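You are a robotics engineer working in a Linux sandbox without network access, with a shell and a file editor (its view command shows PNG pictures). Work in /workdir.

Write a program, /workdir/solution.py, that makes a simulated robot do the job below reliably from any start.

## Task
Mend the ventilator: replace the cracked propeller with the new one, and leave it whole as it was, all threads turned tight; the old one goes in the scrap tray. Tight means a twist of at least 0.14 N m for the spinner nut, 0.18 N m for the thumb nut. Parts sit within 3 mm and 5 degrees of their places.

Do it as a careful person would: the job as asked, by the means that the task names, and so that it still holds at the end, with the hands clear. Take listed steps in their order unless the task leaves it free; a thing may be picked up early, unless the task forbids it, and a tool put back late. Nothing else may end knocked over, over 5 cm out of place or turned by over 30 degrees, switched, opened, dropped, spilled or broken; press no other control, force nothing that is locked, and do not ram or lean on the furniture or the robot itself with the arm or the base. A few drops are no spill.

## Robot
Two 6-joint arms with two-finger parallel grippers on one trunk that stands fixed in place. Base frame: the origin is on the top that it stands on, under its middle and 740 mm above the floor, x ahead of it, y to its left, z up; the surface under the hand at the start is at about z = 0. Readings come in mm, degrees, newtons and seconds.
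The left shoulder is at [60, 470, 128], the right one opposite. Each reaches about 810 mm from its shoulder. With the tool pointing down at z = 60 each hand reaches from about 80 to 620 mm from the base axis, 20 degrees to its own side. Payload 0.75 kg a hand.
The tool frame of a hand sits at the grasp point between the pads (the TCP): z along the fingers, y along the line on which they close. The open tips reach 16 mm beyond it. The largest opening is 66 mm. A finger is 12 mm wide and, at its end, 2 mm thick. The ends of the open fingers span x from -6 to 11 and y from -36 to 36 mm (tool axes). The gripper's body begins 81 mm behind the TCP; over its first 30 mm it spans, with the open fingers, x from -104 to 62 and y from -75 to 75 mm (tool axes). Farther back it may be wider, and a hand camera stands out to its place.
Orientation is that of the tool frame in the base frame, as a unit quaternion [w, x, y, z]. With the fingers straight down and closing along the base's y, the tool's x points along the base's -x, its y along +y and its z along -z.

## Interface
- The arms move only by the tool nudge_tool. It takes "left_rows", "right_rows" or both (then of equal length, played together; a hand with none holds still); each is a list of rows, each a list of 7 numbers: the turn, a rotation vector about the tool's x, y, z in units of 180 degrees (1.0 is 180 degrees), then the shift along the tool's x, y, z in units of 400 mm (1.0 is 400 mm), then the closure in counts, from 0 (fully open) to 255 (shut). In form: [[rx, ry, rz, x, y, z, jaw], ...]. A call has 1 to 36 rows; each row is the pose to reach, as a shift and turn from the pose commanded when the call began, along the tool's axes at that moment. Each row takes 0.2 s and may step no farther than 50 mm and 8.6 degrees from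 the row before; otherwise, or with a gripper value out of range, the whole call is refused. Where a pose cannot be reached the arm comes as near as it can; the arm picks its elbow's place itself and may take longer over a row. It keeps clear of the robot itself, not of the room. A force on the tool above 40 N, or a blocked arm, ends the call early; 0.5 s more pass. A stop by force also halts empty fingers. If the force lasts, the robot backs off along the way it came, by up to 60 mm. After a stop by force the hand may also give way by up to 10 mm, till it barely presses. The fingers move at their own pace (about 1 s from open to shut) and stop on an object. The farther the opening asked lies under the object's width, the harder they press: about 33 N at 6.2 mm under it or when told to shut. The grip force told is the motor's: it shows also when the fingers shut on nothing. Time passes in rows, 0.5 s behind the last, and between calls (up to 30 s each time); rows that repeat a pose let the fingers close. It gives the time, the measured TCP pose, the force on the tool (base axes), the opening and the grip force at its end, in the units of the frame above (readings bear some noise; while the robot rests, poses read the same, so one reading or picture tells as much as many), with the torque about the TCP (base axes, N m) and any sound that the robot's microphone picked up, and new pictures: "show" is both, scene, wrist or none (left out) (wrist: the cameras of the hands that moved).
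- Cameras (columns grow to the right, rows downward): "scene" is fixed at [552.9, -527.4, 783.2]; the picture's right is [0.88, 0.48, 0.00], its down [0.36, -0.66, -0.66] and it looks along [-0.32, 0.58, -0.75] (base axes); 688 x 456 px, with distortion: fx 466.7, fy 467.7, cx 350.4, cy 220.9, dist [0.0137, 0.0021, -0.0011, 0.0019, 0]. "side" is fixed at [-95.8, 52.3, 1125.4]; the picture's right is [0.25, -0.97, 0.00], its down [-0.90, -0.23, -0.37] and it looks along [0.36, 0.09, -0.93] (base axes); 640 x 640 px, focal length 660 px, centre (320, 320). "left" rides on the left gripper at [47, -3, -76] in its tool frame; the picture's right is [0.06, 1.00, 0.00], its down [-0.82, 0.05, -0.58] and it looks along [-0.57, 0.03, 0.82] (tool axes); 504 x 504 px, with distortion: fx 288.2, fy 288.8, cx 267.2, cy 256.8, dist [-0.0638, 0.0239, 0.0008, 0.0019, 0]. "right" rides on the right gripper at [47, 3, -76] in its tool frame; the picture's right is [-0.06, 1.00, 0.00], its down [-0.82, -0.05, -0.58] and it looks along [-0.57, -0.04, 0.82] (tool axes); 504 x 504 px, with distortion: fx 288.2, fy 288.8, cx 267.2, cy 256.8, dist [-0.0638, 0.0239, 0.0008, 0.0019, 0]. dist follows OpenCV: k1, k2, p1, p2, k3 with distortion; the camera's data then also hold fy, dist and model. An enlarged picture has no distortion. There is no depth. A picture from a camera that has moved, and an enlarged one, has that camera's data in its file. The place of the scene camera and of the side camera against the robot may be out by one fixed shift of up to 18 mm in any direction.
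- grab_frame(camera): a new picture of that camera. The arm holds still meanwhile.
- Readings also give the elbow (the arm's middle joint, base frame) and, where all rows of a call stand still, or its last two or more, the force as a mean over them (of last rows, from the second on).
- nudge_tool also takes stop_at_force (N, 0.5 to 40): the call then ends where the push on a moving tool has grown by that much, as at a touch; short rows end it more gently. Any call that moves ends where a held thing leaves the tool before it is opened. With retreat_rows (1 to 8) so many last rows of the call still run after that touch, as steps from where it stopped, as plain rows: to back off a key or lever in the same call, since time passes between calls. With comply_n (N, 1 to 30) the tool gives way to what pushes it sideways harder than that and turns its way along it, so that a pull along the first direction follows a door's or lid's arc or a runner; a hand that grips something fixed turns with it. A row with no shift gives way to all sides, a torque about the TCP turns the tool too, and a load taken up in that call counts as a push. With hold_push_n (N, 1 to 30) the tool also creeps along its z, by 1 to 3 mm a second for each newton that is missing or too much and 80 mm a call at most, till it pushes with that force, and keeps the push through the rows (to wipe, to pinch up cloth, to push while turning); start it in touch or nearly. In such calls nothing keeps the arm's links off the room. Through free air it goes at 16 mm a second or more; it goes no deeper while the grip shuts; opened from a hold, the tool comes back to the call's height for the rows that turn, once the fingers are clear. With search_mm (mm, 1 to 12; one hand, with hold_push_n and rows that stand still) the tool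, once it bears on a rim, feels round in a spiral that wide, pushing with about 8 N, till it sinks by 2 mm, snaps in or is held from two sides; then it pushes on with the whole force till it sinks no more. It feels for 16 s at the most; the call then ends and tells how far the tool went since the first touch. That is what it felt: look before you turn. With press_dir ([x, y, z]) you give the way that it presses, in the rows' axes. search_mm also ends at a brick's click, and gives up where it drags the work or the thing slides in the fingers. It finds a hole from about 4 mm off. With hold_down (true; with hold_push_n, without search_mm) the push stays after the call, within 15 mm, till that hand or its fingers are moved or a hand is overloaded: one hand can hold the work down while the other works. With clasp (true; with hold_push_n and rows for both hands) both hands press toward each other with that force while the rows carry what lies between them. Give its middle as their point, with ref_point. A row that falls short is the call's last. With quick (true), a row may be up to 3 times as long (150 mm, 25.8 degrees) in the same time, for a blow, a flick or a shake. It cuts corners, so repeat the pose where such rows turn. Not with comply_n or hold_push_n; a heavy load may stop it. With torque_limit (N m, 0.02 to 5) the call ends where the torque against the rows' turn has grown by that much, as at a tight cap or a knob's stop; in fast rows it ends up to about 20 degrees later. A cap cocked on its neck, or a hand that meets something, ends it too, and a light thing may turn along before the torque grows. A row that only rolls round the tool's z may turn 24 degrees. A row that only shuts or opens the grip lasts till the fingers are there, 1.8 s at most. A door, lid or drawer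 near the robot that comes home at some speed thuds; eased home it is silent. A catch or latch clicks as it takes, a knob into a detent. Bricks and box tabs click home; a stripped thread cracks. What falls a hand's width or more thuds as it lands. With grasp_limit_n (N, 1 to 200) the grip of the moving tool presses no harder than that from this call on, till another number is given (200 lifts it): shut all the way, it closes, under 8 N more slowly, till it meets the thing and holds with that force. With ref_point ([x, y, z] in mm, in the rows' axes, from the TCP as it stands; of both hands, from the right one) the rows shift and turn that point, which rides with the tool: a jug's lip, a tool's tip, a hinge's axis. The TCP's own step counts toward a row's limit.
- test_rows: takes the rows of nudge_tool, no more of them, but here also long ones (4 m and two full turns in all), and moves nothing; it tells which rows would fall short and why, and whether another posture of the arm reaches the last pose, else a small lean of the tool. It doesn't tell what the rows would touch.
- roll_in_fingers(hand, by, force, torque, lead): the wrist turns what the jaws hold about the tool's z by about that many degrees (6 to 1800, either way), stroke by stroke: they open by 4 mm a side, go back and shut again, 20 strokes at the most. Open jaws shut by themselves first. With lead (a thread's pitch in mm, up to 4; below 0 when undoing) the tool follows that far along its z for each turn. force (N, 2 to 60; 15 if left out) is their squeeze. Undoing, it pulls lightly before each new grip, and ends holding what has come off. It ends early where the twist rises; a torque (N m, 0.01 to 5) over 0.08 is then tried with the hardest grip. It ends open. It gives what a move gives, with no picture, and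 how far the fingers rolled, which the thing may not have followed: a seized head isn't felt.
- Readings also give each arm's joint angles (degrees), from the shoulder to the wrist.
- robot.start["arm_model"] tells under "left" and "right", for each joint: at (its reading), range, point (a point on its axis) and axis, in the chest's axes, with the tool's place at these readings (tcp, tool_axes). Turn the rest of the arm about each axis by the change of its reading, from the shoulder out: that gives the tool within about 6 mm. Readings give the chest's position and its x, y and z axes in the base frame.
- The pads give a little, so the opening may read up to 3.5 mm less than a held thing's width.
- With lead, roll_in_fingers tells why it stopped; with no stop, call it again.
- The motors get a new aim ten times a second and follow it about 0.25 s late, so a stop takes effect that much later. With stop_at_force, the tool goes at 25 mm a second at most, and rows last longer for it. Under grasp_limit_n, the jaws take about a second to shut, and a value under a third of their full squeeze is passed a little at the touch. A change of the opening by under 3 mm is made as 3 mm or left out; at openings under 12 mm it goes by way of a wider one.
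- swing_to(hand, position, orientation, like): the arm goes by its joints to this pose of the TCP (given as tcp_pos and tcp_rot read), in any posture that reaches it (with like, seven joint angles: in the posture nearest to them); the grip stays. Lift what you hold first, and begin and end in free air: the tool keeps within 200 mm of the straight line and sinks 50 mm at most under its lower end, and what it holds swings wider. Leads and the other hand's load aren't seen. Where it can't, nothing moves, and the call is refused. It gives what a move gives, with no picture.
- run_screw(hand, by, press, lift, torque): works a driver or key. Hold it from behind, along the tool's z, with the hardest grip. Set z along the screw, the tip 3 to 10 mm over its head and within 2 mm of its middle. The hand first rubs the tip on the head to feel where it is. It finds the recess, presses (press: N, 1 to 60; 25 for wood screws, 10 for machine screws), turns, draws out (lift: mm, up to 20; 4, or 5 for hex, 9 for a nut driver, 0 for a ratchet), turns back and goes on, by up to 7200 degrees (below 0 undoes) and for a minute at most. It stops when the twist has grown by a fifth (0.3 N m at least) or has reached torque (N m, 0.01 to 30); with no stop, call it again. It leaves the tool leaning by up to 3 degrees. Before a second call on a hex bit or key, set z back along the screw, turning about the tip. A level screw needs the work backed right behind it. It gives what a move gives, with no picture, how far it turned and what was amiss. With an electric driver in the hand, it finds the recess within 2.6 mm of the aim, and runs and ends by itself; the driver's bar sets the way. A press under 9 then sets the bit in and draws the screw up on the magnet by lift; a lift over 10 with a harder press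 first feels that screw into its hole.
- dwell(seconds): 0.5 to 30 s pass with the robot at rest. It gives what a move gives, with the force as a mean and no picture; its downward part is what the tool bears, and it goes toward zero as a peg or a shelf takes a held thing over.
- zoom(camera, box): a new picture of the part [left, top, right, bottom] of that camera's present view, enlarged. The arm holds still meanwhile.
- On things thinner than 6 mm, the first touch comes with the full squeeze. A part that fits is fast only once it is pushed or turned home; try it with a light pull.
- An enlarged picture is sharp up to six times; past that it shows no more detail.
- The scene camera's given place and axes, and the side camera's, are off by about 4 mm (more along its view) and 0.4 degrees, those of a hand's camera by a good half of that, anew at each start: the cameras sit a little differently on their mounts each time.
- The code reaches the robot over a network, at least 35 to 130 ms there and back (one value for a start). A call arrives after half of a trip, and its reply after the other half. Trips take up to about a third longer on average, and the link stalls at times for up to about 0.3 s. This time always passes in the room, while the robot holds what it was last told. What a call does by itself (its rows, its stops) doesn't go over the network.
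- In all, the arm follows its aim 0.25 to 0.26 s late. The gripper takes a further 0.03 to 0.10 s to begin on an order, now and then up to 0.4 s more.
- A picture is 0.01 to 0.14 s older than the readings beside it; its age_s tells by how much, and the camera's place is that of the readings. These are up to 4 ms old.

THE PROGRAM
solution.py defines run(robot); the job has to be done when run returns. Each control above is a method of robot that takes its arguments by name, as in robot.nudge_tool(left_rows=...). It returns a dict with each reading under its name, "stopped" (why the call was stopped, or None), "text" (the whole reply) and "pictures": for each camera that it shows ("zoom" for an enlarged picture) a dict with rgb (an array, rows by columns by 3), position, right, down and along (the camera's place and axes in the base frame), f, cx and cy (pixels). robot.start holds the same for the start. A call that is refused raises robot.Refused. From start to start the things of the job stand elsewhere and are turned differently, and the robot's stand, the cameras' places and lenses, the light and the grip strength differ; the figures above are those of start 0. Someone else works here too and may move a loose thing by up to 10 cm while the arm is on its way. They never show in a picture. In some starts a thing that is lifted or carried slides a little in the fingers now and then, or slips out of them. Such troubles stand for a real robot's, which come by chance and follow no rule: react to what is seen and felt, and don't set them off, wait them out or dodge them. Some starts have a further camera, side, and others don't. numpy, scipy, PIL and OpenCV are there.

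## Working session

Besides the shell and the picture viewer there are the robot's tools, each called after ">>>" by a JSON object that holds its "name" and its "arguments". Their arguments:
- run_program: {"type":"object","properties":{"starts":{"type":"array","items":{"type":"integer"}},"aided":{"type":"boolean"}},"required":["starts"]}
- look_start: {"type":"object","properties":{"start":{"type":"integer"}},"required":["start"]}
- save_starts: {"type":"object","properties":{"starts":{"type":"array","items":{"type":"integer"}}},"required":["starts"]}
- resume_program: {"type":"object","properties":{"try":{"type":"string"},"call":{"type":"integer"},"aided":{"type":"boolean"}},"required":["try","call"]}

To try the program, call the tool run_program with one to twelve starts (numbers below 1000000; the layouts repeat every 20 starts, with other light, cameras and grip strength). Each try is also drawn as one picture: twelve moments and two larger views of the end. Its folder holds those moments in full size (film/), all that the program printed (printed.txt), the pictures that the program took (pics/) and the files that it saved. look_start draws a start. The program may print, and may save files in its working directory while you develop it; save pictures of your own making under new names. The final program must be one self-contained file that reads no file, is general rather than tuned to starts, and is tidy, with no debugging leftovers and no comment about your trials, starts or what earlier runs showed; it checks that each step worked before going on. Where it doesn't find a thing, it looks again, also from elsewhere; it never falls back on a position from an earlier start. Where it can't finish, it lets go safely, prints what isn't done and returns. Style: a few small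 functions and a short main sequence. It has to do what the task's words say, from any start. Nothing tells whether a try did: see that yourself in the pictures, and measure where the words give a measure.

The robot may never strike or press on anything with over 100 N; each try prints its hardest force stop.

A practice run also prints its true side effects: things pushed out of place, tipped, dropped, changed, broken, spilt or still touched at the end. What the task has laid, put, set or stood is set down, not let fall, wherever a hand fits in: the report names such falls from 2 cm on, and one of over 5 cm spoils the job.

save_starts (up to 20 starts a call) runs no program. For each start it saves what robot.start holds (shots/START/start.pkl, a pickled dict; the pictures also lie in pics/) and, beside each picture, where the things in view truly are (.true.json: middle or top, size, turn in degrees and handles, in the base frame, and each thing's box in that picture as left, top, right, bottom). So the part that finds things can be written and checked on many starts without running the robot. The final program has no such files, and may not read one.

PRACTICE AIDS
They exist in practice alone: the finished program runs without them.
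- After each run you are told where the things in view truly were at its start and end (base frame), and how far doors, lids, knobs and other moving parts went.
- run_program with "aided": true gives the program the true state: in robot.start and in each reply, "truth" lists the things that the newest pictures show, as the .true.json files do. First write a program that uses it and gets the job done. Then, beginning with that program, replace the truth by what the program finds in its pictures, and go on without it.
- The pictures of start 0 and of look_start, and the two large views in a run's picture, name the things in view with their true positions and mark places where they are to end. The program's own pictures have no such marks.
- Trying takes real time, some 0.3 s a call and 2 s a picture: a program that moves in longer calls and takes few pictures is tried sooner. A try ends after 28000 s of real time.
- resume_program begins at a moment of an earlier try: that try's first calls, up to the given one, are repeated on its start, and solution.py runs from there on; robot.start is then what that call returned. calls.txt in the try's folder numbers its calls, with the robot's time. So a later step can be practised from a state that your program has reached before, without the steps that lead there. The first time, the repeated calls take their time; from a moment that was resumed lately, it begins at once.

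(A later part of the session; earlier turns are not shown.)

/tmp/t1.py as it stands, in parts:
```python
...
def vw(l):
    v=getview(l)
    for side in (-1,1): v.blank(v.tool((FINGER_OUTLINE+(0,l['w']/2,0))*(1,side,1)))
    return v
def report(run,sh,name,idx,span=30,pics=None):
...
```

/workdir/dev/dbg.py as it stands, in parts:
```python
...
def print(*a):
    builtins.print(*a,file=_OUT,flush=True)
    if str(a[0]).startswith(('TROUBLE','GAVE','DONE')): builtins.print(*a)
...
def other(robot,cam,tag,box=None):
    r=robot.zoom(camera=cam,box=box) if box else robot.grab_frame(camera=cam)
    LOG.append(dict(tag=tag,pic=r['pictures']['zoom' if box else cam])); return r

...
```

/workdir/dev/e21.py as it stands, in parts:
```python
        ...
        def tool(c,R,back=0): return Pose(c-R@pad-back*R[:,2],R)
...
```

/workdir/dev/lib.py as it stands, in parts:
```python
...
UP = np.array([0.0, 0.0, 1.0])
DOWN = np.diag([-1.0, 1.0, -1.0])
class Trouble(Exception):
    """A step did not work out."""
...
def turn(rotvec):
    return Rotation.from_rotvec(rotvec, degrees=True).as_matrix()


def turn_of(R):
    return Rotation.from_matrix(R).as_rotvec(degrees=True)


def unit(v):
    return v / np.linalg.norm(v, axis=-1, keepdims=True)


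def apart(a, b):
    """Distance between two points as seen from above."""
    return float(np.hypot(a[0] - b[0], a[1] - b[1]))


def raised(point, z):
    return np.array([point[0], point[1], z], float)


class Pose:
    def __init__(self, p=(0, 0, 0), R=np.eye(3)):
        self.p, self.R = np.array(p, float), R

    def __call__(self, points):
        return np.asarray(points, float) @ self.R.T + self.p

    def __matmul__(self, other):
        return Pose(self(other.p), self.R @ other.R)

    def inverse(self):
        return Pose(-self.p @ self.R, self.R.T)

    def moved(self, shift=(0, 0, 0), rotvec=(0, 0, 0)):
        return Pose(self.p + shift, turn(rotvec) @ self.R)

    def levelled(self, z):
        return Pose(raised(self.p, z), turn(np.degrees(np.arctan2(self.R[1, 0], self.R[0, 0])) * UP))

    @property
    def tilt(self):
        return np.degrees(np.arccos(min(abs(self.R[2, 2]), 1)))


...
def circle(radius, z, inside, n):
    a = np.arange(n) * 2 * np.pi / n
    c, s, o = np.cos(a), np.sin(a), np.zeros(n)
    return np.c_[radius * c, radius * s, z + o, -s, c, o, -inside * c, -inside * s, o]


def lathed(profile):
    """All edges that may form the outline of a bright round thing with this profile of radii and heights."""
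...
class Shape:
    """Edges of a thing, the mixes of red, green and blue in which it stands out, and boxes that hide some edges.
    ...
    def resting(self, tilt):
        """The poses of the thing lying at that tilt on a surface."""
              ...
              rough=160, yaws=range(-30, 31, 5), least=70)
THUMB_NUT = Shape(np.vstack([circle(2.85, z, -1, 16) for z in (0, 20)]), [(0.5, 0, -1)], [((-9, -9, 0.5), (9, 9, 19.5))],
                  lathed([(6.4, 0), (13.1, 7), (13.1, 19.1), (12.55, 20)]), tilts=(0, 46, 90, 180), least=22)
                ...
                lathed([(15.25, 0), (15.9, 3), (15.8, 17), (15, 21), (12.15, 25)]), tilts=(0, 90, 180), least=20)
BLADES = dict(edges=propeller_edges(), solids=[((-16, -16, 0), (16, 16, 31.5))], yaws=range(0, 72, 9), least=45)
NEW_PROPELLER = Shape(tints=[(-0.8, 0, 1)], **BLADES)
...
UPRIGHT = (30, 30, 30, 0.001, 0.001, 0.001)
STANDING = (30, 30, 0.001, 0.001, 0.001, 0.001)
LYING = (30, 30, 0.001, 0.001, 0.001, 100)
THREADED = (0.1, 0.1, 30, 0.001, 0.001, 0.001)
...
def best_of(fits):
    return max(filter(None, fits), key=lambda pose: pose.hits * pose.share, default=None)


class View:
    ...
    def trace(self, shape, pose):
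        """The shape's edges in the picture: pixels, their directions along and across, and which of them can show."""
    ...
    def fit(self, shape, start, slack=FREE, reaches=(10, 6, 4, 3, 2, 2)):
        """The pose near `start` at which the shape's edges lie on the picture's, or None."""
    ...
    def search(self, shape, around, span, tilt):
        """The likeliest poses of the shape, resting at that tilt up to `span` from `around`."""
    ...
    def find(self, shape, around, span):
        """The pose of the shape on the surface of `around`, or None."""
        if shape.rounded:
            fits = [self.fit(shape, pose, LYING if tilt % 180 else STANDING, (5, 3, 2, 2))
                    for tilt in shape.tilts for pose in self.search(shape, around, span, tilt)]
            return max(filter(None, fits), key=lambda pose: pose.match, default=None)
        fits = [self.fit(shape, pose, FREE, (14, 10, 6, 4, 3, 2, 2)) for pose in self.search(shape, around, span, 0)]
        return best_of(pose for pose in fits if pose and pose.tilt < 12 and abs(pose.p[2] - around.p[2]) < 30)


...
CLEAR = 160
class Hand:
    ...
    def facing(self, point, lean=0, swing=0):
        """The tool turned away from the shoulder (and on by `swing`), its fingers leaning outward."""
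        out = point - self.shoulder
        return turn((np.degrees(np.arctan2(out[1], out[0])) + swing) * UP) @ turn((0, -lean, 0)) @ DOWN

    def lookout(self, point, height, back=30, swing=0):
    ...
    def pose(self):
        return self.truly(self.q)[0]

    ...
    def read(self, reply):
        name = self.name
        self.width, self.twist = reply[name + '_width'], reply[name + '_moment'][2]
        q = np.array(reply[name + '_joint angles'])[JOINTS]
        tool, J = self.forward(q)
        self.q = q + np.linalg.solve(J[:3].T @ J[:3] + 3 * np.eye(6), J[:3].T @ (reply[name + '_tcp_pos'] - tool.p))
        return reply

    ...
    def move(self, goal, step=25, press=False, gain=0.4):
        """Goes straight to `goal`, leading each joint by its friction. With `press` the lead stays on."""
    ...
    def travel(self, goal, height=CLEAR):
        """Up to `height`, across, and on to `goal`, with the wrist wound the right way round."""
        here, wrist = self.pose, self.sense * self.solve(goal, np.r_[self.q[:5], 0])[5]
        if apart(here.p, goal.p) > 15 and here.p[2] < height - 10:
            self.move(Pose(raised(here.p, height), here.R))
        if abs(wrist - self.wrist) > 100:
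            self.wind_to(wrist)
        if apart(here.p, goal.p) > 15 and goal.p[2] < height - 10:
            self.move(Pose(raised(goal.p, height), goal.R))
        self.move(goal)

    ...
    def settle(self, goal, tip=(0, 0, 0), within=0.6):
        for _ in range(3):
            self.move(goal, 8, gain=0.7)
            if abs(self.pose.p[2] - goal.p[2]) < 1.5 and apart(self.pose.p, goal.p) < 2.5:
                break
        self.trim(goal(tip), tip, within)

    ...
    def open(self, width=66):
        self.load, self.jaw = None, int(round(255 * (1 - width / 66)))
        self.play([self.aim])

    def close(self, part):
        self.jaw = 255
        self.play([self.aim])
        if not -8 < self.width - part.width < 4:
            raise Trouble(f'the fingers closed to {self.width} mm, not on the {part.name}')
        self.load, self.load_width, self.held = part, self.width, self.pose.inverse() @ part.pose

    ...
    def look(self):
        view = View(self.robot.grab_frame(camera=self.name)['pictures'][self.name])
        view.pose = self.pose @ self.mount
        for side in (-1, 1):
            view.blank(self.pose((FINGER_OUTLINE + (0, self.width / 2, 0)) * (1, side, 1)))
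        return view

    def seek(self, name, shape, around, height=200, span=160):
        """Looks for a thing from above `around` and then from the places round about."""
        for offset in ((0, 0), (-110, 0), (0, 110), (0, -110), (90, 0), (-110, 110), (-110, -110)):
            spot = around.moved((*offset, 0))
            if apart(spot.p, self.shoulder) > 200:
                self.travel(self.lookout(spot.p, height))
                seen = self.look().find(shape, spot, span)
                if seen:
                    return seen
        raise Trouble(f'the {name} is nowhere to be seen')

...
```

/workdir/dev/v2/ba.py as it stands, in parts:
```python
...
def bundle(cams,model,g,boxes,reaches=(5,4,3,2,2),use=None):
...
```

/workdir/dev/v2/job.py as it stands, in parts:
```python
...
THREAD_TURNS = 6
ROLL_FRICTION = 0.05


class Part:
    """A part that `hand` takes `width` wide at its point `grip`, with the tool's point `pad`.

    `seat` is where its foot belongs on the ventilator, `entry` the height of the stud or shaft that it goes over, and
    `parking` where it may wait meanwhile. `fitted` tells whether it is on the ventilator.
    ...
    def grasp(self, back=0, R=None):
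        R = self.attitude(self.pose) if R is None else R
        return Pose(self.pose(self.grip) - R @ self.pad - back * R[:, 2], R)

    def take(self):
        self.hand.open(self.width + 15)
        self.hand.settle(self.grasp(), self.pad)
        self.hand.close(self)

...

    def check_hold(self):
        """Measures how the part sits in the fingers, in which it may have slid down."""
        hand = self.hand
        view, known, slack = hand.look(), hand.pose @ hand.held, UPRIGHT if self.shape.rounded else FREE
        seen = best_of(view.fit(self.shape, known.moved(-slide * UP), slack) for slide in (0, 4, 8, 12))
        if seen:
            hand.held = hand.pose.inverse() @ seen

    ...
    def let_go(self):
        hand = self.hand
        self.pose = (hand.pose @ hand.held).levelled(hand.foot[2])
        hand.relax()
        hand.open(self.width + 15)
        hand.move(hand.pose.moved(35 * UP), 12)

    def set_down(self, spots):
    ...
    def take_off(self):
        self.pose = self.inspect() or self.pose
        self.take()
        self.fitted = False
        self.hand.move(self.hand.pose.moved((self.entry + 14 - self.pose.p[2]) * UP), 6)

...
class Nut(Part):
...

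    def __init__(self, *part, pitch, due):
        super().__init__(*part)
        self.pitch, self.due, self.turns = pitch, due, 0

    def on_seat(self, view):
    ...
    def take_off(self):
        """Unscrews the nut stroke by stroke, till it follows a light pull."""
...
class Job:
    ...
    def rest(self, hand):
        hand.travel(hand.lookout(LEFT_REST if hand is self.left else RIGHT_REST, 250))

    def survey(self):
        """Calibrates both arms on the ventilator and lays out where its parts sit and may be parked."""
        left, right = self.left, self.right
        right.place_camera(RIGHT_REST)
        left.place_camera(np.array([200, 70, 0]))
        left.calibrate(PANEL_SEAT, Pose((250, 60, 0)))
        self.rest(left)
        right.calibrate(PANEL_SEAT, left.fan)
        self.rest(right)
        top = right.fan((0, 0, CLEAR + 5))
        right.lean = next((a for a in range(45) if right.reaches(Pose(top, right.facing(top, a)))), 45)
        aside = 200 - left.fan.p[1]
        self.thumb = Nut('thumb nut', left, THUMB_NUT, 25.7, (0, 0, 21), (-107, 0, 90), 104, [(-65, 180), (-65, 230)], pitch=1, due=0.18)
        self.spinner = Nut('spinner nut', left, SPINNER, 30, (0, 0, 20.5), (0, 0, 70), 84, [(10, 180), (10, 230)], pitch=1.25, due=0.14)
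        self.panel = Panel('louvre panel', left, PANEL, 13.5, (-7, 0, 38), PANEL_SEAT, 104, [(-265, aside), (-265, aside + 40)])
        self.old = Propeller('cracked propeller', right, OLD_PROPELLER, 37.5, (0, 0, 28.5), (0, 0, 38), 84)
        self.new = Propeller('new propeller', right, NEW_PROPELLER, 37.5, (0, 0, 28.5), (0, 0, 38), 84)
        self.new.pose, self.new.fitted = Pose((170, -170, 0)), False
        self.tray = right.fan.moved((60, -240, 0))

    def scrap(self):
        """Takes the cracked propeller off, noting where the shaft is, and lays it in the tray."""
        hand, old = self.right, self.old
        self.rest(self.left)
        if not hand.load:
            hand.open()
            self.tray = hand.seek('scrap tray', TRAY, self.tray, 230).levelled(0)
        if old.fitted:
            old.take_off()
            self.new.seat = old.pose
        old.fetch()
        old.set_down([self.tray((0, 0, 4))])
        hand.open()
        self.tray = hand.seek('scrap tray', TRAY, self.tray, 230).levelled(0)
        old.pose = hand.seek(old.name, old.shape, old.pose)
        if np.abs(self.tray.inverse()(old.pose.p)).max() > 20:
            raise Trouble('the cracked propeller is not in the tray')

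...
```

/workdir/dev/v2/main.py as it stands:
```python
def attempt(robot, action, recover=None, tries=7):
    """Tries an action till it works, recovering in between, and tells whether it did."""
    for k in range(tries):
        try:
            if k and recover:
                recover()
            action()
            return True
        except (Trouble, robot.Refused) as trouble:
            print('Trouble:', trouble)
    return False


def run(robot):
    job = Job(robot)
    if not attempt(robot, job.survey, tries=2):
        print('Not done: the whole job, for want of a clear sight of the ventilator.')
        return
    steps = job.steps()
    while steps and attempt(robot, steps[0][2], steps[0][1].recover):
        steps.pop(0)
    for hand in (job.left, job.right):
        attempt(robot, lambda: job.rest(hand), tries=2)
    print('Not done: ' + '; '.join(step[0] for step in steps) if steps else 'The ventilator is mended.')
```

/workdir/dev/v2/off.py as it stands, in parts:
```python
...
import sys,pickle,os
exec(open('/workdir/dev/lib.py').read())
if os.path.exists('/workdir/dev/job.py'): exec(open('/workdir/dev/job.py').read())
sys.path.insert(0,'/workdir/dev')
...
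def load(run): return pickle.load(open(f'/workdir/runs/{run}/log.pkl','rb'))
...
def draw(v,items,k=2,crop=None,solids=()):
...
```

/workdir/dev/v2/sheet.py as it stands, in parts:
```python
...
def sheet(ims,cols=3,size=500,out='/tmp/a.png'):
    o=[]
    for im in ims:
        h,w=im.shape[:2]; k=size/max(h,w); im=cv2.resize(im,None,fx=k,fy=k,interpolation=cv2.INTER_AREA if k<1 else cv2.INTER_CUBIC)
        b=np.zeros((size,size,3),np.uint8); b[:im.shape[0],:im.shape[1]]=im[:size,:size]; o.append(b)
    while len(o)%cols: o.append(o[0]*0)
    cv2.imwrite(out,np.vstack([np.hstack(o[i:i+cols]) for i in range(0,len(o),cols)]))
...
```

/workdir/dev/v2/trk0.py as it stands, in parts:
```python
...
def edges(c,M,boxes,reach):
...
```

```bash
cd /workdir; cat > /tmp/t2.py <<'E'
exec(open('/tmp/t1.py').read().split("if __name__")[0])
def thumb(p): return Shape(np.vstack([circle(p[4], z, -1, 32) for z in (0, 20)]), [(0.5, 0, -1)], [((-9, -9, 0.5), (9, 9, 19.5))],
                  lathed([(p[0], 0), (p[1], 7), (p[2], 19.1), (p[3], 20)]), tilts=(0, 46, 90, 180), least=22)
def spin(p): return Shape(circle(p[5], 0, -1, 32), [(1.5, -1.2, 0), (-0.6, 0, 1.8)], [((-9, -9, 0.5), (9, 9, 24.5))],
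                lathed([(p[0], 0), (p[1], 3), (p[2], 17), (p[3], 21), (p[4], 24),(p[6],25)]), tilts=(0, 90, 180), least=20)
def gather(sh,name,sets):
    vs,ps=[],[]
    for run,idx in sets:
        L=load(run)
        for i in idx:
            l=L[i]; v=vw(l); t=l['truth'][name]; a=Pose((t['centre'][0]-5,t['centre'][1]-5,0)); tilt=min(sh.tilts,key=lambda x:abs(x-t['tilt']))
            c=v.search(sh,a,30,tilt)[0](np.array([0,0,11]))
            f=[v.fit(sh,r.moved(raised(c-r((0,0,11)),0)),LYING if tilt%180 else STANDING,(7,5,3,2,2)) for r in sh.resting(tilt)]
            b=max(filter(None,f),key=lambda p:p.match,default=None)
            v.tag=f'{run[:3]} {i} {tilt}'
            if b: vs.append(v); ps.append(b)
            else: print('none',v.tag)
    return vs,ps
if __name__=='__main__':
  P=[]
  for model,par,name,sets in ((thumb,[6.4,13.1,13.1,12.55,2.85],'thumb nut',[('035_start113',[6,7,8,10,11,15,16,17,19]),('039_start113',[3,4,5,8,9,10,13,14,15,18,19,20])]),
     (spin,[16,15.9,15.6,14.6,12,4.1,7],'spinner nut',[('036_start113',[7,8,10,11,15,16,17,19,23,27,28,29,31]),('040_start117',[4,5,9,13,14,15,19,38,39,40])])):
    vs,ps=gather(model(par),name,sets)
    par,ps=bundle(vs,model,par,ps,[2]*len(par),(30,30,0.5,2,2,3),(4,3,2,2))
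    sh=model(par)
    P+=[draw(v,[(sh.edges[v.trace(sh,b)[3]],b)],4,(b((0,0,11)),52)) for v,b in list(zip(vs,ps))[::2]]
  sheet(P,6,260)
E
python3 /tmp/t2.py | cut -c1-100
```

```text
035 6 0 [ 0.6   0.3   0.04  0.26 -2.39  0.31] hits 96 of 98 med 0.18
035 7 0 [-0.15  0.06 -0.01 -0.78 -0.55 -0.17] hits 87 of 89 med 0.27
035 8 0 [-0.36 -0.08 -0.18 -0.86  0.36 -0.13] hits 85 of 93 med 0.31
035 10 0 [ 0.12 -0.05 -0.2  -1.42  0.91 -0.26] hits 90 of 96 med 0.34
035 11 0 [ 0.09 -0.45 -0.47 -1.05 -0.81  0.18] hits 90 of 93 med 0.36
035 15 46 [ 0.14 -0.    0.    0.11 -0.03  0.51] hits 101 of 101 med 0.25
035 16 46 [-0.06 -0.57  0.62 -1.59 -0.52 -2.28] hits 94 of 96 med 0.35
035 17 46 [ 0.23  0.38  0.15 -0.27 -0.93  0.58] hits 93 of 96 med 0.32
035 19 46 [-0.06  0.19 -0.58  0.08  0.71 -0.75] hits 45 of 92 med 0.61
039 3 90 [ 0.15  0.18  0.13 -3.6   1.44  0.83] hits 74 of 97 med 0.33
039 4 90 [-0.4   0.16 -0.62 -0.9   0.3   0.3 ] hits 59 of 93 med 0.5
039 5 90 [-0.55  0.26 -0.31 -1.22  0.55 -0.83] hits 81 of 105 med 0.27
039 8 90 [-0.52  1.08 -0.03 -1.01  1.7   1.58] hits 70 of 97 med 0.47
039 9 90 [-0.02  0.33 -0.1  -0.6   0.99  2.65] hits 50 of 96 med 0.38
039 10 90 [-1.2   1.34  0.21 -2.3   2.72  4.64] hits 61 of 93 med 0.41
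039 13 180 [-0.74  0.05 -0.   -1.74 -1.66  0.5 ] hits 89 of 97 med 0.45
039 14 180 [-0.21  0.59 -0.16 -1.8   0.51 -0.18] hits 75 of 93 med 0.19
039 15 180 [-0.47  0.1   0.05  0.14  0.18 -0.04] hits 75 of 93 med 0.37
039 18 90 [ 0.45  0.27 -0.09  2.87  4.26  2.44] hits 72 of 93 med 0.35
039 19 90 [-0.32  0.12  0.08 -0.17  0.03 -0.95] hits 32 of 61 med 0.53
039 20 90 [ 0.42  0.07  0.17 -1.01 -1.3  -1.15] hits 69 of 90 med 0.18
par [ 5.16 13.48 13.46 12.8   3.49]
036 7 0 [ 0.01  0.03  0.05  0.31 -1.17  0.09] hits 53 of 64 med 0.35
036 8 0 [-0.01  0.06 -0.06  1.02  0.04 -0.27] hits 51 of 62 med 0.31
036 10 0 [-0.15  0.47 -0.24  1.07  0.66  0.28] hits 51 of 66 med 0.38
036 11 0 [ 0.    0.04 -0.11  1.11  0.7   0.15] hits 48 of 64 med 0.32
036 15 90 [-0.07  0.39  0.   -0.74 -0.44  2.34] hits 70 of 70 med 0.19
036 16 90 [ 0.18  0.68  0.02 -0.42 -0.33  4.06] hits 70 of 73 med 0.11
036 17 90 [-1.15 -0.21 -0.01 -0.05 -0.02 -5.29] hits 66 of 71 med 0.23
036 19 90 [ 0.11  0.02 -0.34  0.08  0.19  0.02] hits 77 of 94 med 0.1
036 23 90 [ 0.85  0.38  0.32 -0.86 -1.26 -3.96] hits 70 of 100 med 0.37
036 27 180 [-0.02 -0.02  0.1   0.14 -1.2  -0.09] hits 96 of 100 med 0.12
036 28 180 [-0.33 -0.02  0.4   0.82 -1.01  0.09] hits 79 of 90 med 0.16
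036 29 180 [-0.03  0.28  0.43 -0.65  0.96  0.21] hits 85 of 96 med 0.16
036 31 180 [-0.04 -0.23  0.21  1.15 -0.6  -0.02] hits 73 of 90 med 0.15
040 4 0 [ 0.04  0.01 -0.1  -0.4  -0.12 -0.06] hits 53 of 69 med 0.21
040 5 0 [-0.01 -0.    0.18 -0.76 -0.76  0.28] hits 58 of 70 med 0.3
040 9 0 [ 0.06  0.06 -0.19  0.18 -1.08 -0.2 ] hits 54 of 70 med 0.2
040 13 90 [ 0.16  0.14 -0.15 -0.42  0.31  1.14] hits 64 of 83 med 0.11
040 14 90 [ 0.56 -0.03 -0.26 -0.83  0.6   3.43] hits 63 of 66 med 0.16
040 15 90 [ 0.33 -0.01 -0.23 -0.76  0.51  2.02] hits 57 of 59 med 0.21
040 19 0 [-0.01 -0.21  0.06 -0.47 -0.69  0.38] hits 53 of 65 med 0.35
040 38 90 [-0.   -0.39 -0.1   0.58 -0.93 -2.26] hits 63 of 64 med 0.18
040 39 90 [ 0.42 -0.93 -0.34  1.11 -1.22 -4.09] hits 71 of 71 med 0.18
040 40 90 [-0.92 -0.55 -0.63  0.93 -1.5  -0.1 ] hits 66 of 74 med 0.24
par [15.94 16.07 15.96 14.26  8.5   4.27  4.76]
```

View /tmp/a.png

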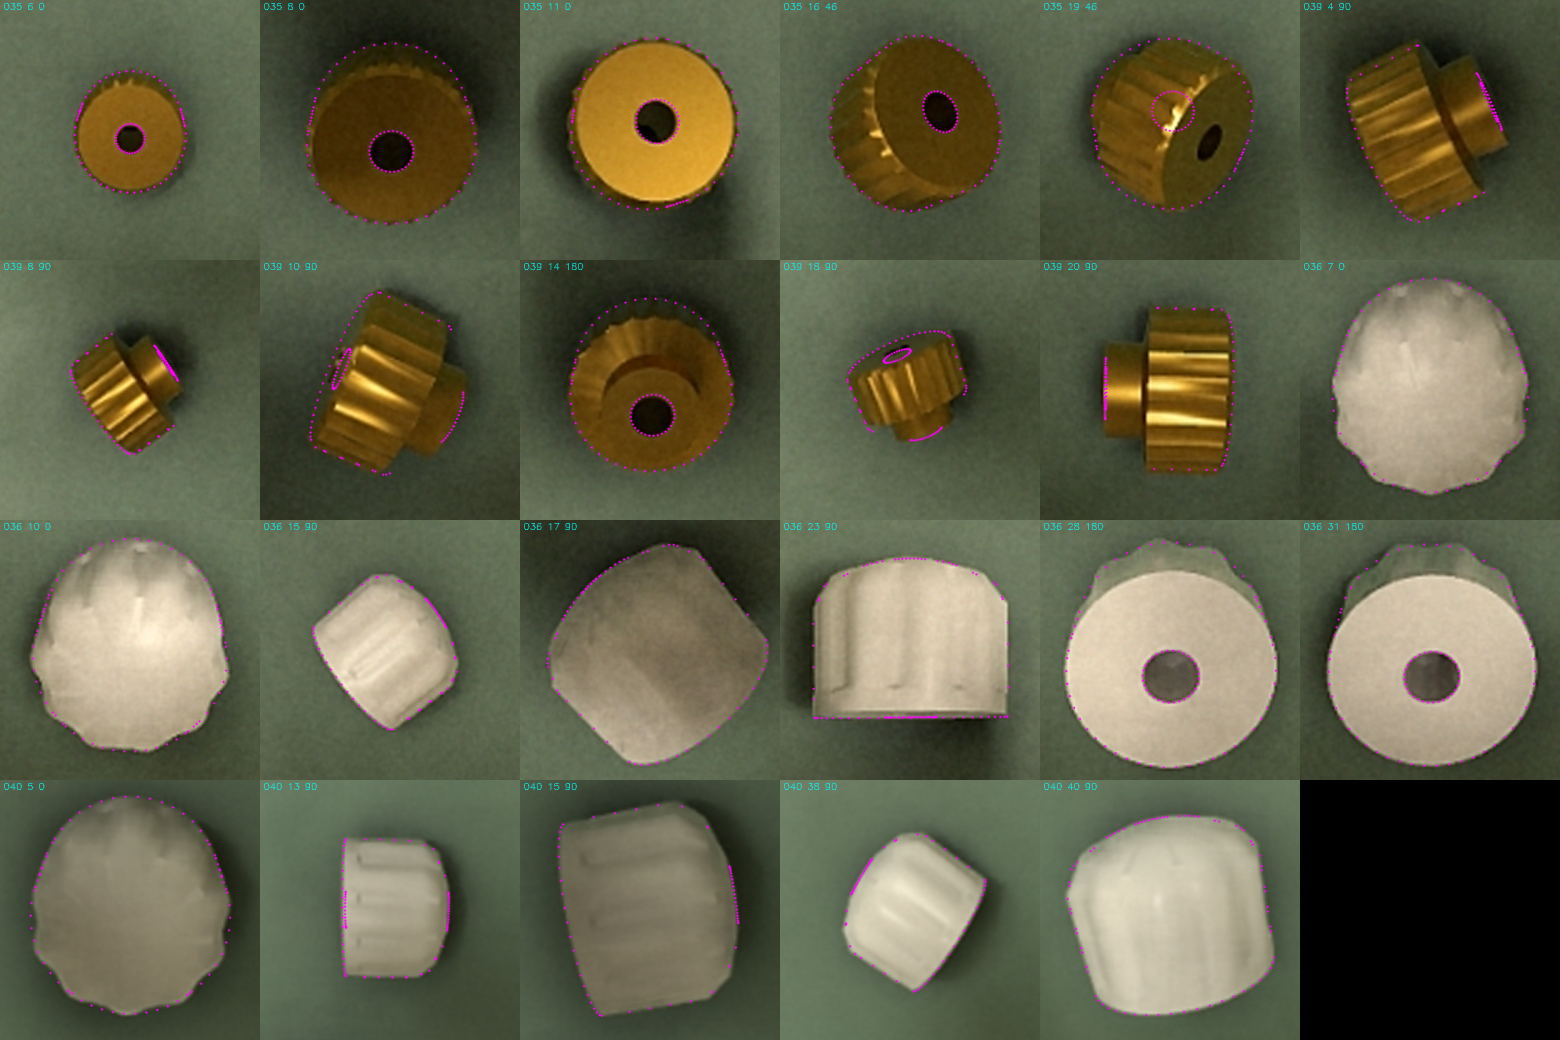

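```bash
cd /workdir; python3 - <<'E'
s=open('/workdir/dev/lib.py').read()
a=s.index("THUMB_NUT = Shape"); b=s.index("BLADES = dict")
s=s[:a]+'''THUMB_NUT = Shape(np.vstack([circle(3.3, z, -1, 32) for z in (0, 20)]), [(0.5, 0, -1)], [((-9, -9, -0.3), (9, 9, 20.3))],
                  lathed([(7.2, 0), (13.35, 7), (13.35, 19.1), (12.7, 20)]), tilts=(0, 46, 90, 180), least=22)
SPINNER = Shape(circle(4.25, 0, -1, 32), [(1.5, -1.2, 0), (-0.6, 0, 1.8)], [((-9, -9, -0.3), (9, 9, 25))],
                lathed([(15.9, 0), (16, 3), (15.9, 17), (14.3, 21), (8.5, 24), (4.8, 25)]), tilts=(0, 90, 180), least=20)
'''+s[b:]
open('/workdir/dev/lib.py','w').write(s)
E
cat > /tmp/t3.py <<'E'
exec(open('/tmp/t1.py').read().split("if __name__")[0])
import glob
OLD={}; exec(open('/workdir/dev/v2/lib.py').read(),OLD)
res={}
for d in sorted(glob.glob('/workdir/runs/029_*')+glob.glob('/workdir/runs/031_*')):
    L=load(d.split('/')[-1]); prev=None
    for i,l in enumerate(L):
        if 'held' in l and 'nut' in l['held'][0]:
            n='THUMB_NUT' if 'thumb' in l['held'][0] else 'SPINNER'
            v=vw(l); vo=OLD['View'](l['pic']); vo.pose=v.pose; vo.clear=v.clear
            known=v.tool@Pose(*l['held'][1:])
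            a=best_of(vo.fit(OLD[n],known.moved(-s*UP),UPRIGHT) for s in (0,4,8,12)); b=best_of(v.fit(globals()[n],known.moved(-s*UP),UPRIGHT) for s in (0,4,8,12))
            first='held' not in L[i-1]
            res.setdefault((n,l['tag'][:5],first),[]).append([*(a.p-known.p if a else [np.nan]*3),*(b.p-known.p if b else [np.nan]*3),a.share if a else 0,b.share if b else 0])
        for n,st,r in l.get('fits',[])[:1]:
            if n in('THUMB_NUT','SPINNER') and st[0][2]>60 and 'held' not in l:
                v=vw(l); vo=OLD['View'](l['pic']); vo.pose=v.pose; vo.clear=v.clear; seat=Pose(*st)
                a=best_of(vo.fit(OLD[n],seat.moved(z*UP),THREADED,(5,3,2,2)) for z in (0,3,6)); b=best_of(v.fit(globals()[n],seat.moved(z*UP),THREADED,(5,3,2,2)) for z in (0,3,6))
                res.setdefault((n,'seat',0),[]).append([*(a.p-seat.p if a else [np.nan]*3),*(b.p-seat.p if b else [np.nan]*3),a.share if a else 0,b.share if b else 0])
for k,r in sorted(res.items()):
    r=np.array(r); print(k,len(r),'none',np.isnan(r[:,0]).sum(),np.isnan(r[:,3]).sum(),'\n   med',np.nanmedian(r,0),'sd',np.nanstd(r[:,:6],0),'diff sd',np.nanstd(r[:,3:6]-r[:,:3],0))
E
python3 /tmp/t3.py 2>&1 | grep -v Warn
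cat > /tmp/t4.py <<'E'
exec(open('/tmp/t1.py').read().split("if __name__")[0])
report('035_start113',THUMB_NUT,'thumb nut',[5,6,7,8,9,10,11,14,15,16,17,18,19])
report('039_start113',THUMB_NUT,'thumb nut',[2,3,4,5,7,8,9,10,12,13,14,15,17,18,19,20,23])
report('036_start113',SPINNER,'spinner nut',[5,7,9,10,11,14,15,16,17,18,19,23,26,27,28,29,30,31])
report('040_start117',SPINNER,'spinner nut',[2,3,4,12,13,14,15,22,23,37,38,39,40])
E
python3 /tmp/t4.py | sed 's/_start11.//; s/ h[0-9]* s[0-9.]*//g'
```

```text
('SPINNER', 'screw', False) 15 none 0 0 
   med [-0.07  0.01  0.14  0.46  0.05  0.76  0.98  0.93] sd [0.18 0.04 0.13 0.17 0.06 0.17] diff sd [0.04 0.03 0.13]
('SPINNER', 'screw', True) 15 none 0 0 
   med [ 0.32  0.01 -0.64  0.89  0.01  0.02  0.98  0.95] sd [0.37 0.45 0.55 0.36 0.46 0.57] diff sd [0.05 0.03 0.14]
('SPINNER', 'seat', 0) 17 none 2 2 
   med [-0.03 -0.02 -1.56 -0.01 -0.02  0.32  0.87  0.93] sd [0.01 0.04 0.71 0.03 0.06 0.96] diff sd [0.02 0.03 0.31]
('SPINNER', 'take ', False) 30 none 2 3 
   med [ 0.31 -0.09 -0.39  0.72  0.02  0.19  0.89  0.85] sd [0.39 0.49 0.4  0.51 0.35 0.42] diff sd [0.37 0.2  0.21]
('THUMB_NUT', 'screw', False) 15 none 0 0 
   med [ 0.08 -0.01 -0.26  0.79  0.07 -1.39  0.69  0.57] sd [0.12 0.03 0.19 0.12 0.04 0.2 ] diff sd [0.03 0.03 0.06]
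('THUMB_NUT', 'screw', True) 15 none 0 0 
   med [-0.6  -0.15  0.88  0.06 -0.06 -0.3   0.96  0.92] sd [0.29 0.4  0.43 0.31 0.38 0.46] diff sd [0.04 0.06 0.09]
('THUMB_NUT', 'seat', 0) 17 none 2 2 
   med [-0.02 -0.02  0.11  0.02 -0.03  0.04  0.95  0.92] sd [0.01 0.07 0.48 0.02 0.09 0.42] diff sd [0.01 0.02 0.25]
('THUMB_NUT', 'take ', False) 15 none 0 0 
   med [ 0.09 -0.02 -0.3   0.8   0.02 -1.44  0.9   0.91] sd [0.07 0.08 0.42 0.09 0.1  0.42] diff sd [0.04 0.04 0.05]
('THUMB_NUT', 'take ', True) 15 none 0 0 
   med [ 0.19 -0.84  1.34  0.12 -0.17  0.31  0.7   0.58] sd [0.45 0.47 0.51 0.43 0.48 0.5 ] diff sd [0.16 0.03 0.07]
035 5 up far T 0 => 0  | 0: 0.84 y-145 | 46: 0.54 y-178 | 90: 0.77 y94 | 180: 0.61 y-57 0.9s
035 6 up 0 100 T 0 => 0  | 0: 0.74 y-158 | 46: 0.48 y-128 | 90: 0.58 y-179 | 180: 0.48 y-22 1.1s
035 7 up 0 30 T 0 => 0  | 0: 0.83 y-179 | 46: 0.46 y29 | 90: 0.57 y180 | 180: 0.40 y-20 1.0s
035 8 up -90 30 T 0 => 0  | 0: 0.75 y119 | 46: 0.48 y-22 | 90: 0.52 y94 | 180: 0.39 y-8 1.0s
035 9 up -130 100 T 0 => 90 WRONG | 0: 0.58 y-43 | 46: 0.55 y136 | 90: 0.64 y-141 | 180: 0.47 y-153 0.9s
035 10 up 60 30 T 0 => 0  | 0: 0.80 y29 | 46: 0.50 y7 | 90: 0.57 y-117 | 180: 0.44 y143 0.9s
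035 11 pre T 0 => 0  | 0: 0.73 y98 | 46: 0.48 y-96 | 90: 0.53 y117 | 180: 0.48 y-90 1.0s
035 14 lying far T 46 => 46  | 0: 0.49 y-14 | 46: 0.90 y141 | 90: 0.68 y-48 | 180: 0.37 y172 0.7s
035 15 lying 0 100 T 46 => 46  | 0: 0.40 y-21 | 46: 0.89 y142 | 90: 0.58 y36 | 180: - 0.7s
035 16 lying 0 30 T 46 => 46  | 0: - | 46: 0.76 y142 | 90: 0.50 y45 | 180: - 0.7s
035 17 lying -90 30 T 46 => 46  | 0: - | 46: 0.86 y143 | 90: 0.45 y92 | 180: - 0.8s
035 18 lying -130 100 T 46 => 46  | 0: 0.42 y117 | 46: 0.83 y138 | 90: 0.59 y-29 | 180: 0.43 y53 0.8s
035 19 lying 60 30 T 46 => 46  | 0: - | 46: 0.66 y147 | 90: 0.50 y-115 | 180: - 0.9s
039 2 far T 90 => 90  | 0: 0.39 y-40 | 46: 0.50 y29 | 90: 0.70 y73 | 180: 0.44 y-177 0.7s
039 3 1 100 T 90 => 90  | 0: - | 46: 0.36 y173 | 90: 0.86 y-114 | 180: - 0.8s
039 4 1 30 T 90 => 90  | 0: - | 46: 0.43 y-12 | 90: 0.59 y-116 | 180: - 0.9s
039 5 1 30 T 90 => 90  | 0: - | 46: 0.36 y-10 | 90: 0.68 y-113 | 180: - 0.8s
039 7 far T 90 => 90  | 0: 0.55 y-118 | 46: 0.72 y-144 | 90: 0.73 y26 | 180: - 0.7s
039 8 2 100 T 90 => 90  | 0: 0.35 y70 | 46: - | 90: 0.65 y-45 | 180: - 0.8s
039 9 2 30 T 90 => 90  | 0: - | 46: - | 90: 0.72 y-137 | 180: - 1.1s
039 10 2 30 T 90 => 90  | 0: - | 46: - | 90: 0.69 y-137 | 180: - 1.0s
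039 12 far T 180 => 180  | 0: 0.66 y-15 | 46: 0.51 y-148 | 90: 0.68 y70 | 180: 0.77 y-135 0.7s
039 13 3 100 T 180 => 180  | 0: 0.66 y58 | 46: 0.43 y129 | 90: 0.58 y172 | 180: 0.67 y-44 0.8s
039 14 3 30 T 180 => 180  | 0: 0.43 y71 | 46: 0.47 y-92 | 90: 0.47 y89 | 180: 0.61 y-73 0.9s
039 15 3 30 T 180 => 180  | 0: 0.45 y125 | 46: 0.52 y-69 | 90: 0.45 y157 | 180: 0.64 y1 0.9s
039 17 far T 90 => 90  | 0: 0.43 y38 | 46: 0.55 y-130 | 90: 0.94 y148 | 180: 0.49 y108 0.9s
039 18 4 100 T 90 => 90  | 0: - | 46: 0.36 y-179 | 90: 0.91 y149 | 180: - 0.8s
039 19 4 30 T 90 => 90  | 0: - | 46: 0.42 y33 | 90: 0.65 y148 | 180: - 0.9s
039 20 4 30 T 90 => 90  | 0: - | 46: 0.45 y59 | 90: 0.77 y148 | 180: - 0.8s
039 23 5 100 T 90 => 90  | 0: - | 46: - | 90: 0.63 y180 | 180: - 0.8s
036 5 up far T 0 => 0  | 0: 0.93 y172 | 90: 0.61 y-157 | 180: 0.44 y-25 0.7s
036 7 up 0 30 T 0 => 0  | 0: 0.73 y175 | 90: 0.39 y-115 | 180: - 0.8s
036 9 up -130 100 T 0 => 0  | 0: 0.86 y-94 | 90: 0.50 y-22 | 180: - 0.8s
036 10 up 60 30 T 0 => 0  | 0: 0.66 y-43 | 90: 0.50 y166 | 180: - 0.8s
036 11 pre T 0 => 0  | 0: 0.72 y-77 | 90: 0.45 y166 | 180: - 0.7s
036 14 lying far T 90 => 90  | 0: 0.58 y-85 | 90: 0.93 y133 | 180: 0.38 y157 0.7s
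036 15 lying 0 100 T 90 => 90  | 0: 0.35 y142 | 90: 0.89 y132 | 180: - 0.8s
036 16 lying 0 30 T 90 => 90  | 0: 0.36 y-170 | 90: 0.89 y132 | 180: - 0.9s
036 17 lying -90 30 T 90 => 90  | 0: - | 90: 0.87 y133 | 180: - 0.9s
036 18 lying -130 100 T 90 => 90  | 0: 0.46 y168 | 90: 0.93 y132 | 180: - 0.8s
036 19 lying 60 30 T 90 => 90  | 0: - | 90: 0.84 y133 | 180: - 0.7s
036 23 pre T 90 => 90  | 0: 0.38 y163 | 90: 0.81 y-38 | 180: - 0.7s
036 26 down far T 180 => 180  | 0: 0.66 y-67 | 90: 0.63 y122 | 180: 0.88 y-75 0.7s
036 27 down 0 100 T 180 => 180  | 0: 0.43 y-158 | 90: 0.48 y-122 | 180: 0.87 y18 0.7s
036 28 down 0 30 T 180 => 180  | 0: - | 90: 0.44 y-148 | 180: 0.74 y27 0.8s
036 29 down -90 30 T 180 => 180  | 0: - | 90: 0.50 y72 | 180: 0.76 y-138 0.8s
036 30 down -130 100 T 180 => 180  | 0: 0.40 y53 | 90: 0.48 y59 | 180: 0.86 y-119 0.7s
036 31 down 60 30 T 180 => 180  | 0: - | 90: 0.43 y-85 | 180: 0.73 y60 0.8s
040 2 far T 0 => 0  | 0: 0.93 y-178 | 90: 0.56 y119 | 180: 0.40 y-4 0.7s
040 3 1 100 T 0 => 0  | 0: 0.83 y-125 | 90: 0.52 y119 | 180: - 0.6s
040 4 1 30 T 0 => 0  | 0: 0.75 y75 | 90: 0.44 y49 | 180: - 0.7s
040 12 far T 90 => 90  | 0: 0.43 y69 | 90: 0.89 y57 | 180: - 0.6s
040 13 3 100 T 90 => 90  | 0: 0.34 y-116 | 90: 0.90 y56 | 180: - 0.6s
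040 14 3 30 T 90 => 90  | 0: - | 90: 0.81 y55 | 180: - 0.6s
040 15 3 30 T 90 => 90  | 0: - | 90: 0.78 y56 | 180: - 0.7s
040 22 far T 0 => 0  | 0: 0.86 y-46 | 90: 0.59 y-27 | 180: - 0.6s
040 23 5 100 T 0 => 0  | 0: 0.85 y-161 | 90: 0.50 y-171 | 180: - 0.7s
040 37 far T 90 => 90  | 0: 0.49 y-145 | 90: 0.94 y-150 | 180: - 0.6s
040 38 8 100 T 90 => 90  | 0: 0.43 y-165 | 90: 0.86 y-149 | 180: - 0.7s
040 39 8 30 T 90 => 90  | 0: - | 90: 0.72 y-148 | 180: - 0.9s
040 40 8 30 T 90 => 90  | 0: - | 90: 0.64 y-147 | 180: - 0.8s
```

```bash
cd /workdir; python3 - <<'E'
def rep(a,b):
    global s
    assert s.count(a)==1,(s.count(a),a)
    s=s.replace(a,b)
s=open('/workdir/dev/lib.py').read()
rep('''def raised(point, z):''','''def bearing(way):
    return np.degrees(np.arctan2(way[1], way[0]))


def raised(point, z):''')
rep("turn(np.degrees(np.arctan2(self.R[1, 0], self.R[0, 0])) * UP))","turn(bearing(self.R[:, 0]) * UP))")
rep('''    @property
    def tilt(self):''','''    def near(self, other, distance, angle):
        return apart(self.p, other.p) < distance and np.linalg.norm(turn_of(self.R @ other.R.T)) < angle

    @property
    def tilt(self):''')
rep('''        out = point - self.shoulder
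        return turn((np.degrees(np.arctan2(out[1], out[0])) + swing) * UP) @ turn((0, -lean, 0)) @ DOWN
''','''        return leaning(bearing(point - self.shoulder) + swing, lean)
''')
rep('''def raised(point, z):
    return np.array([point[0], point[1], z], float)
''','''def raised(point, z):
    return np.array([point[0], point[1], z], float)


def leaning(yaw, lean):
    """A tool that points down and by `lean` toward the bearing `yaw`, with its camera on the other side."""
    return turn(yaw * UP) @ turn((0, -lean, 0)) @ DOWN
''')
rep('''        if apart(here.p, goal.p) > 15 and here.p[2] < height - 10:
''','''        far = not here.near(goal, 15, 20)
        if far and here.p[2] < height - 10:
''')
rep('''        if apart(here.p, goal.p) > 15 and goal.p[2] < height - 10:
''','''        if far and goal.p[2] < height - 10:
''')
rep('''        """The pose of the shape on the surface of `around`, or None."""
        if shape.rounded:
            fits = [self.fit(shape, pose, LYING if tilt % 180 else STANDING, (5, 3, 2, 2))
                    for tilt in shape.tilts for pose in self.search(shape, around, span, tilt)]
            return max(filter(None, fits), key=lambda pose: pose.match, default=None)
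''','''        """The pose of the shape up to `span` from `around`, or None. A rounded one is sought on the table, any way up."""
        if shape.rounded:
            fits = [self.fit(shape, pose, LYING if tilt % 180 else STANDING, (5, 3, 2, 2))
                    for tilt in shape.tilts for pose in self.search(shape, around.levelled(0), span, tilt)]
            return max(filter(None, fits), key=lambda pose: pose.match, default=None)
''')
rep("(90, 0), (-110, 110)","(50, 0), (-110, 110)")
open('/workdir/dev/lib.py','w').write(s)

s=open('/workdir/dev/job.py').read()
rep('''ROLL_FRICTION = 0.05
''','''ROLL_FRICTION = 0.05
GRIPPER = np.array([(x, y, z) for x0, x1, half, z in ((-2, 9, 36, 16), (-12, 15, 49, -14), (-22, 27, 70, -45), (-104, 62, 75, -81))
                    for x in np.linspace(x0, x1, 7) for y in np.linspace(-half, half, 7)])
# Boxes that the gripper keeps out of: the housing, the grille, its handle, and the leaflet's side of the table.
OBSTACLES = np.array([[(-131, -106, -9), (106, 106, 94)], [(-80, -80, 0), (80, 80, 110)], [(-33, -12, 0), (33, 12, 131)],
                      [(70, 106, -9), (900, 900, 60)], [(100, 106, 0), (900, 900, 300)]])
''')
a=s.index("    def take(self):"); b=s.index("    def check_hold(self):")
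s=s[:a]+'''    def take(self, R=None):
        self.hand.open(self.width + 15)
        self.hand.settle(self.grasp(0, R), self.pad)
        self.hand.close(self)

    def seek(self):
        return self.hand.seek(self.name, self.shape, self.pose)

    def approach(self):
        """Brings the open fingers just over the loose part, looking again there in case it has been moved."""
        hand = self.hand
        hand.open()
        self.pose = self.seek()
        for back in (70, 30, 30, 30, 30, 30):
            goal = self.grasp(back)
            hand.travel(goal)
            self.pose = hand.look().find(self.shape, self.pose, 25) or self.seek()
            if back == 30 and goal.near(self.grasp(back), 6, 12) and goal.near(hand.pose, 20, 12):
                return
        raise Trouble(f'the {self.name} does not stay where it is seen')

    def fetch(self):
        if self.hand.load is not self:
            self.approach()
            self.parking = self.parking or [self.pose.p]
            self.take()
            self.hand.move(self.hand.pose.moved(30 * UP), 10)
        self.check_hold()

'''+s[b:]
rep('''    def take(self, R=None):
        self.hand.open(self.width + 15)
        self.hand.settle(self.grasp(0, R), self.pad)
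''','''    def take(self):
        self.hand.open(self.width + 15)
        self.hand.settle(self.grasp(), self.pad)
''')
rep('''    def __init__(self, *part, pitch, due):
        super().__init__(*part)
        self.pitch, self.due, self.turns = pitch, due, 0
''','''    pad = np.array([0, 0, 10])

    def __init__(self, *part, pitch, due):
        super().__init__(*part)
        self.pitch, self.due, self.turns = pitch, due, 0
        self.bench = self.hand.fan((-10, 205, 0))

    def attitude(self, pose):
        """On the table, the way with most room round the fingers; aslant for a fallen nut that lies ready on the bench."""
        hand, top = self.hand, pose.R[:, 2]
        if pose.p[2] > 50:
            return super().attitude(pose)
        middle, outward = pose(self.grip), hand.facing(pose.p)
        if top[2] < 0.9 and apart(middle, self.bench) < 45 and (top[2] < -0.9 or unit(raised(top, 0)) @ outward[:, 0] > 0.87):
            return min((hand.facing(middle, 30) @ turn(roll * UP) for roll in (168, -168, 158, -158)), key=lambda R: abs(top @ R[:, 1]))
        yaws = bearing(top) + np.array([0, 180, 10, 190, 90, 270]) if abs(top[2]) < 0.9 else \\
            bearing(hand.fan.R[:, 0]) + np.array([0, -90, 90, 180, -45, 45, -135, 135])
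        ways = [leaning(yaw, lean) for yaw in yaws for lean in (0, 15, -15) if leaning(yaw, 0)[:, 0] @ outward[:, 0] > -0.975]
        return min(ways, key=lambda R: self.crowding(Pose(middle - R @ self.pad, R)) - 0.5 * R[2, 2] ** 2)

    def crowding(self, tool):
        points = self.hand.fan.inverse()(tool(GRIPPER))[:, None]
        return ((points > OBSTACLES[:, 0]) & (points < OBSTACLES[:, 1])).all(2).sum()

    def fetch(self):
        """Picks the nut up straight; if it has fallen over or must be taken aslant, stands it on the bench first."""
        for _ in range(8):
            super().fetch()
            if self.hand.held.R[2, 2] < -0.99:
                return
            self.turn_over()
        raise Trouble(f'the {self.name} does not stand up')

    def turn_over(self):
        """Lays the held nut on the bench with its top toward the shoulder; taken from there, it is turned toward upright."""
        hand = self.hand
        R, top, height = hand.pose.R, hand.pose.R @ hand.held.R[:, 2], CLEAR
        if hand.pose.tilt > 22:
            R, height = hand.facing(self.bench, min(np.degrees(np.arccos(-top @ R[:, 2])), 51)), 60
        else:
            R = turn((bearing(hand.shoulder - self.bench) + 12 - bearing(top if abs(top[2]) < 0.9 else R[:, 0])) * UP) @ R
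        points = (Pose(R=R) @ hand.held)(self.shape.edges[:, :3])
        goal = Pose(self.bench - raised(points.mean(0), points[:, 2].min()), R)
        hand.travel(goal.moved(25 * UP), height)
        hand.move(goal.moved(-3 * UP), 5, press=True)
        self.let_go()
''')
rep("25.7, (0, 0, 21), (-107, 0, 90), 104, [(-65, 180), (-65, 230)]","25.7, (0, 0, 11), (-107, 0, 90), 104, [(-95, 180), (-95, 230)]")
rep("30, (0, 0, 20.5), (0, 0, 70), 84, [(10, 180), (10, 230)]","30, (0, 0, 10.5), (0, 0, 70), 84, [(-10, 205), (-10, 255)]")
rep('''        old.set_down([self.tray((0, 0, 4))])
''','''        old.set_down(old.parking)
''')
rep('''        if old.fitted:
            old.take_off()
''','''        old.parking = [self.tray((0, 0, 4))]
        if old.fitted:
            old.take_off()
''')
rep('''    def survey(self):''','''    def leave(self, hand):
        """Lets go of what the hand still holds, where that is safe, and takes the hand out of the way."""
        part = hand.load
        if part and part.fitted:
            part.let_go()
        elif part:
            part.set_down(part.parking)
        self.rest(hand)

    def survey(self):''')
open('/workdir/dev/job.py','w').write(s)
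s=open('/workdir/dev/main.py').read()
rep("lambda: job.rest(hand), tries=2","lambda: job.leave(hand), tries=3")
open('/workdir/dev/main.py','w').write(s)
E
grep -n "pad\|grip\b" dev/job.py
```

```text
15:    """A part that `hand` takes `width` wide at its point `grip`, with the tool's point `pad`.
20:    pad = np.zeros(3)
22:    def __init__(self, name, hand, shape, width, grip, seat, entry, parking=()):
23:        self.name, self.hand, self.shape, self.width, self.grip = name, hand, shape, width, grip
34:        return Pose(self.pose(self.grip) - R @ self.pad - back * R[:, 2], R)
38:        self.hand.settle(self.grasp(), self.pad)
132:            goal = Pose(self.seat(self.grip), self.attitude(self.seat)) @ Pose(-self.pad - (0, 0, back))
187:    pad = np.array([3.5, 0, 10])
196:    pad = np.array([0, 0, 10])
208:        middle, outward = pose(self.grip), hand.facing(pose.p)
214:        return min(ways, key=lambda R: self.crowding(Pose(middle - R @ self.pad, R)) - 0.5 * R[2, 2] ** 2)
255:    def regrip(self, wrist):
279:            self.regrip(STROKE)
307:            self.regrip(-STROKE)
314:            self.regrip(0)
```

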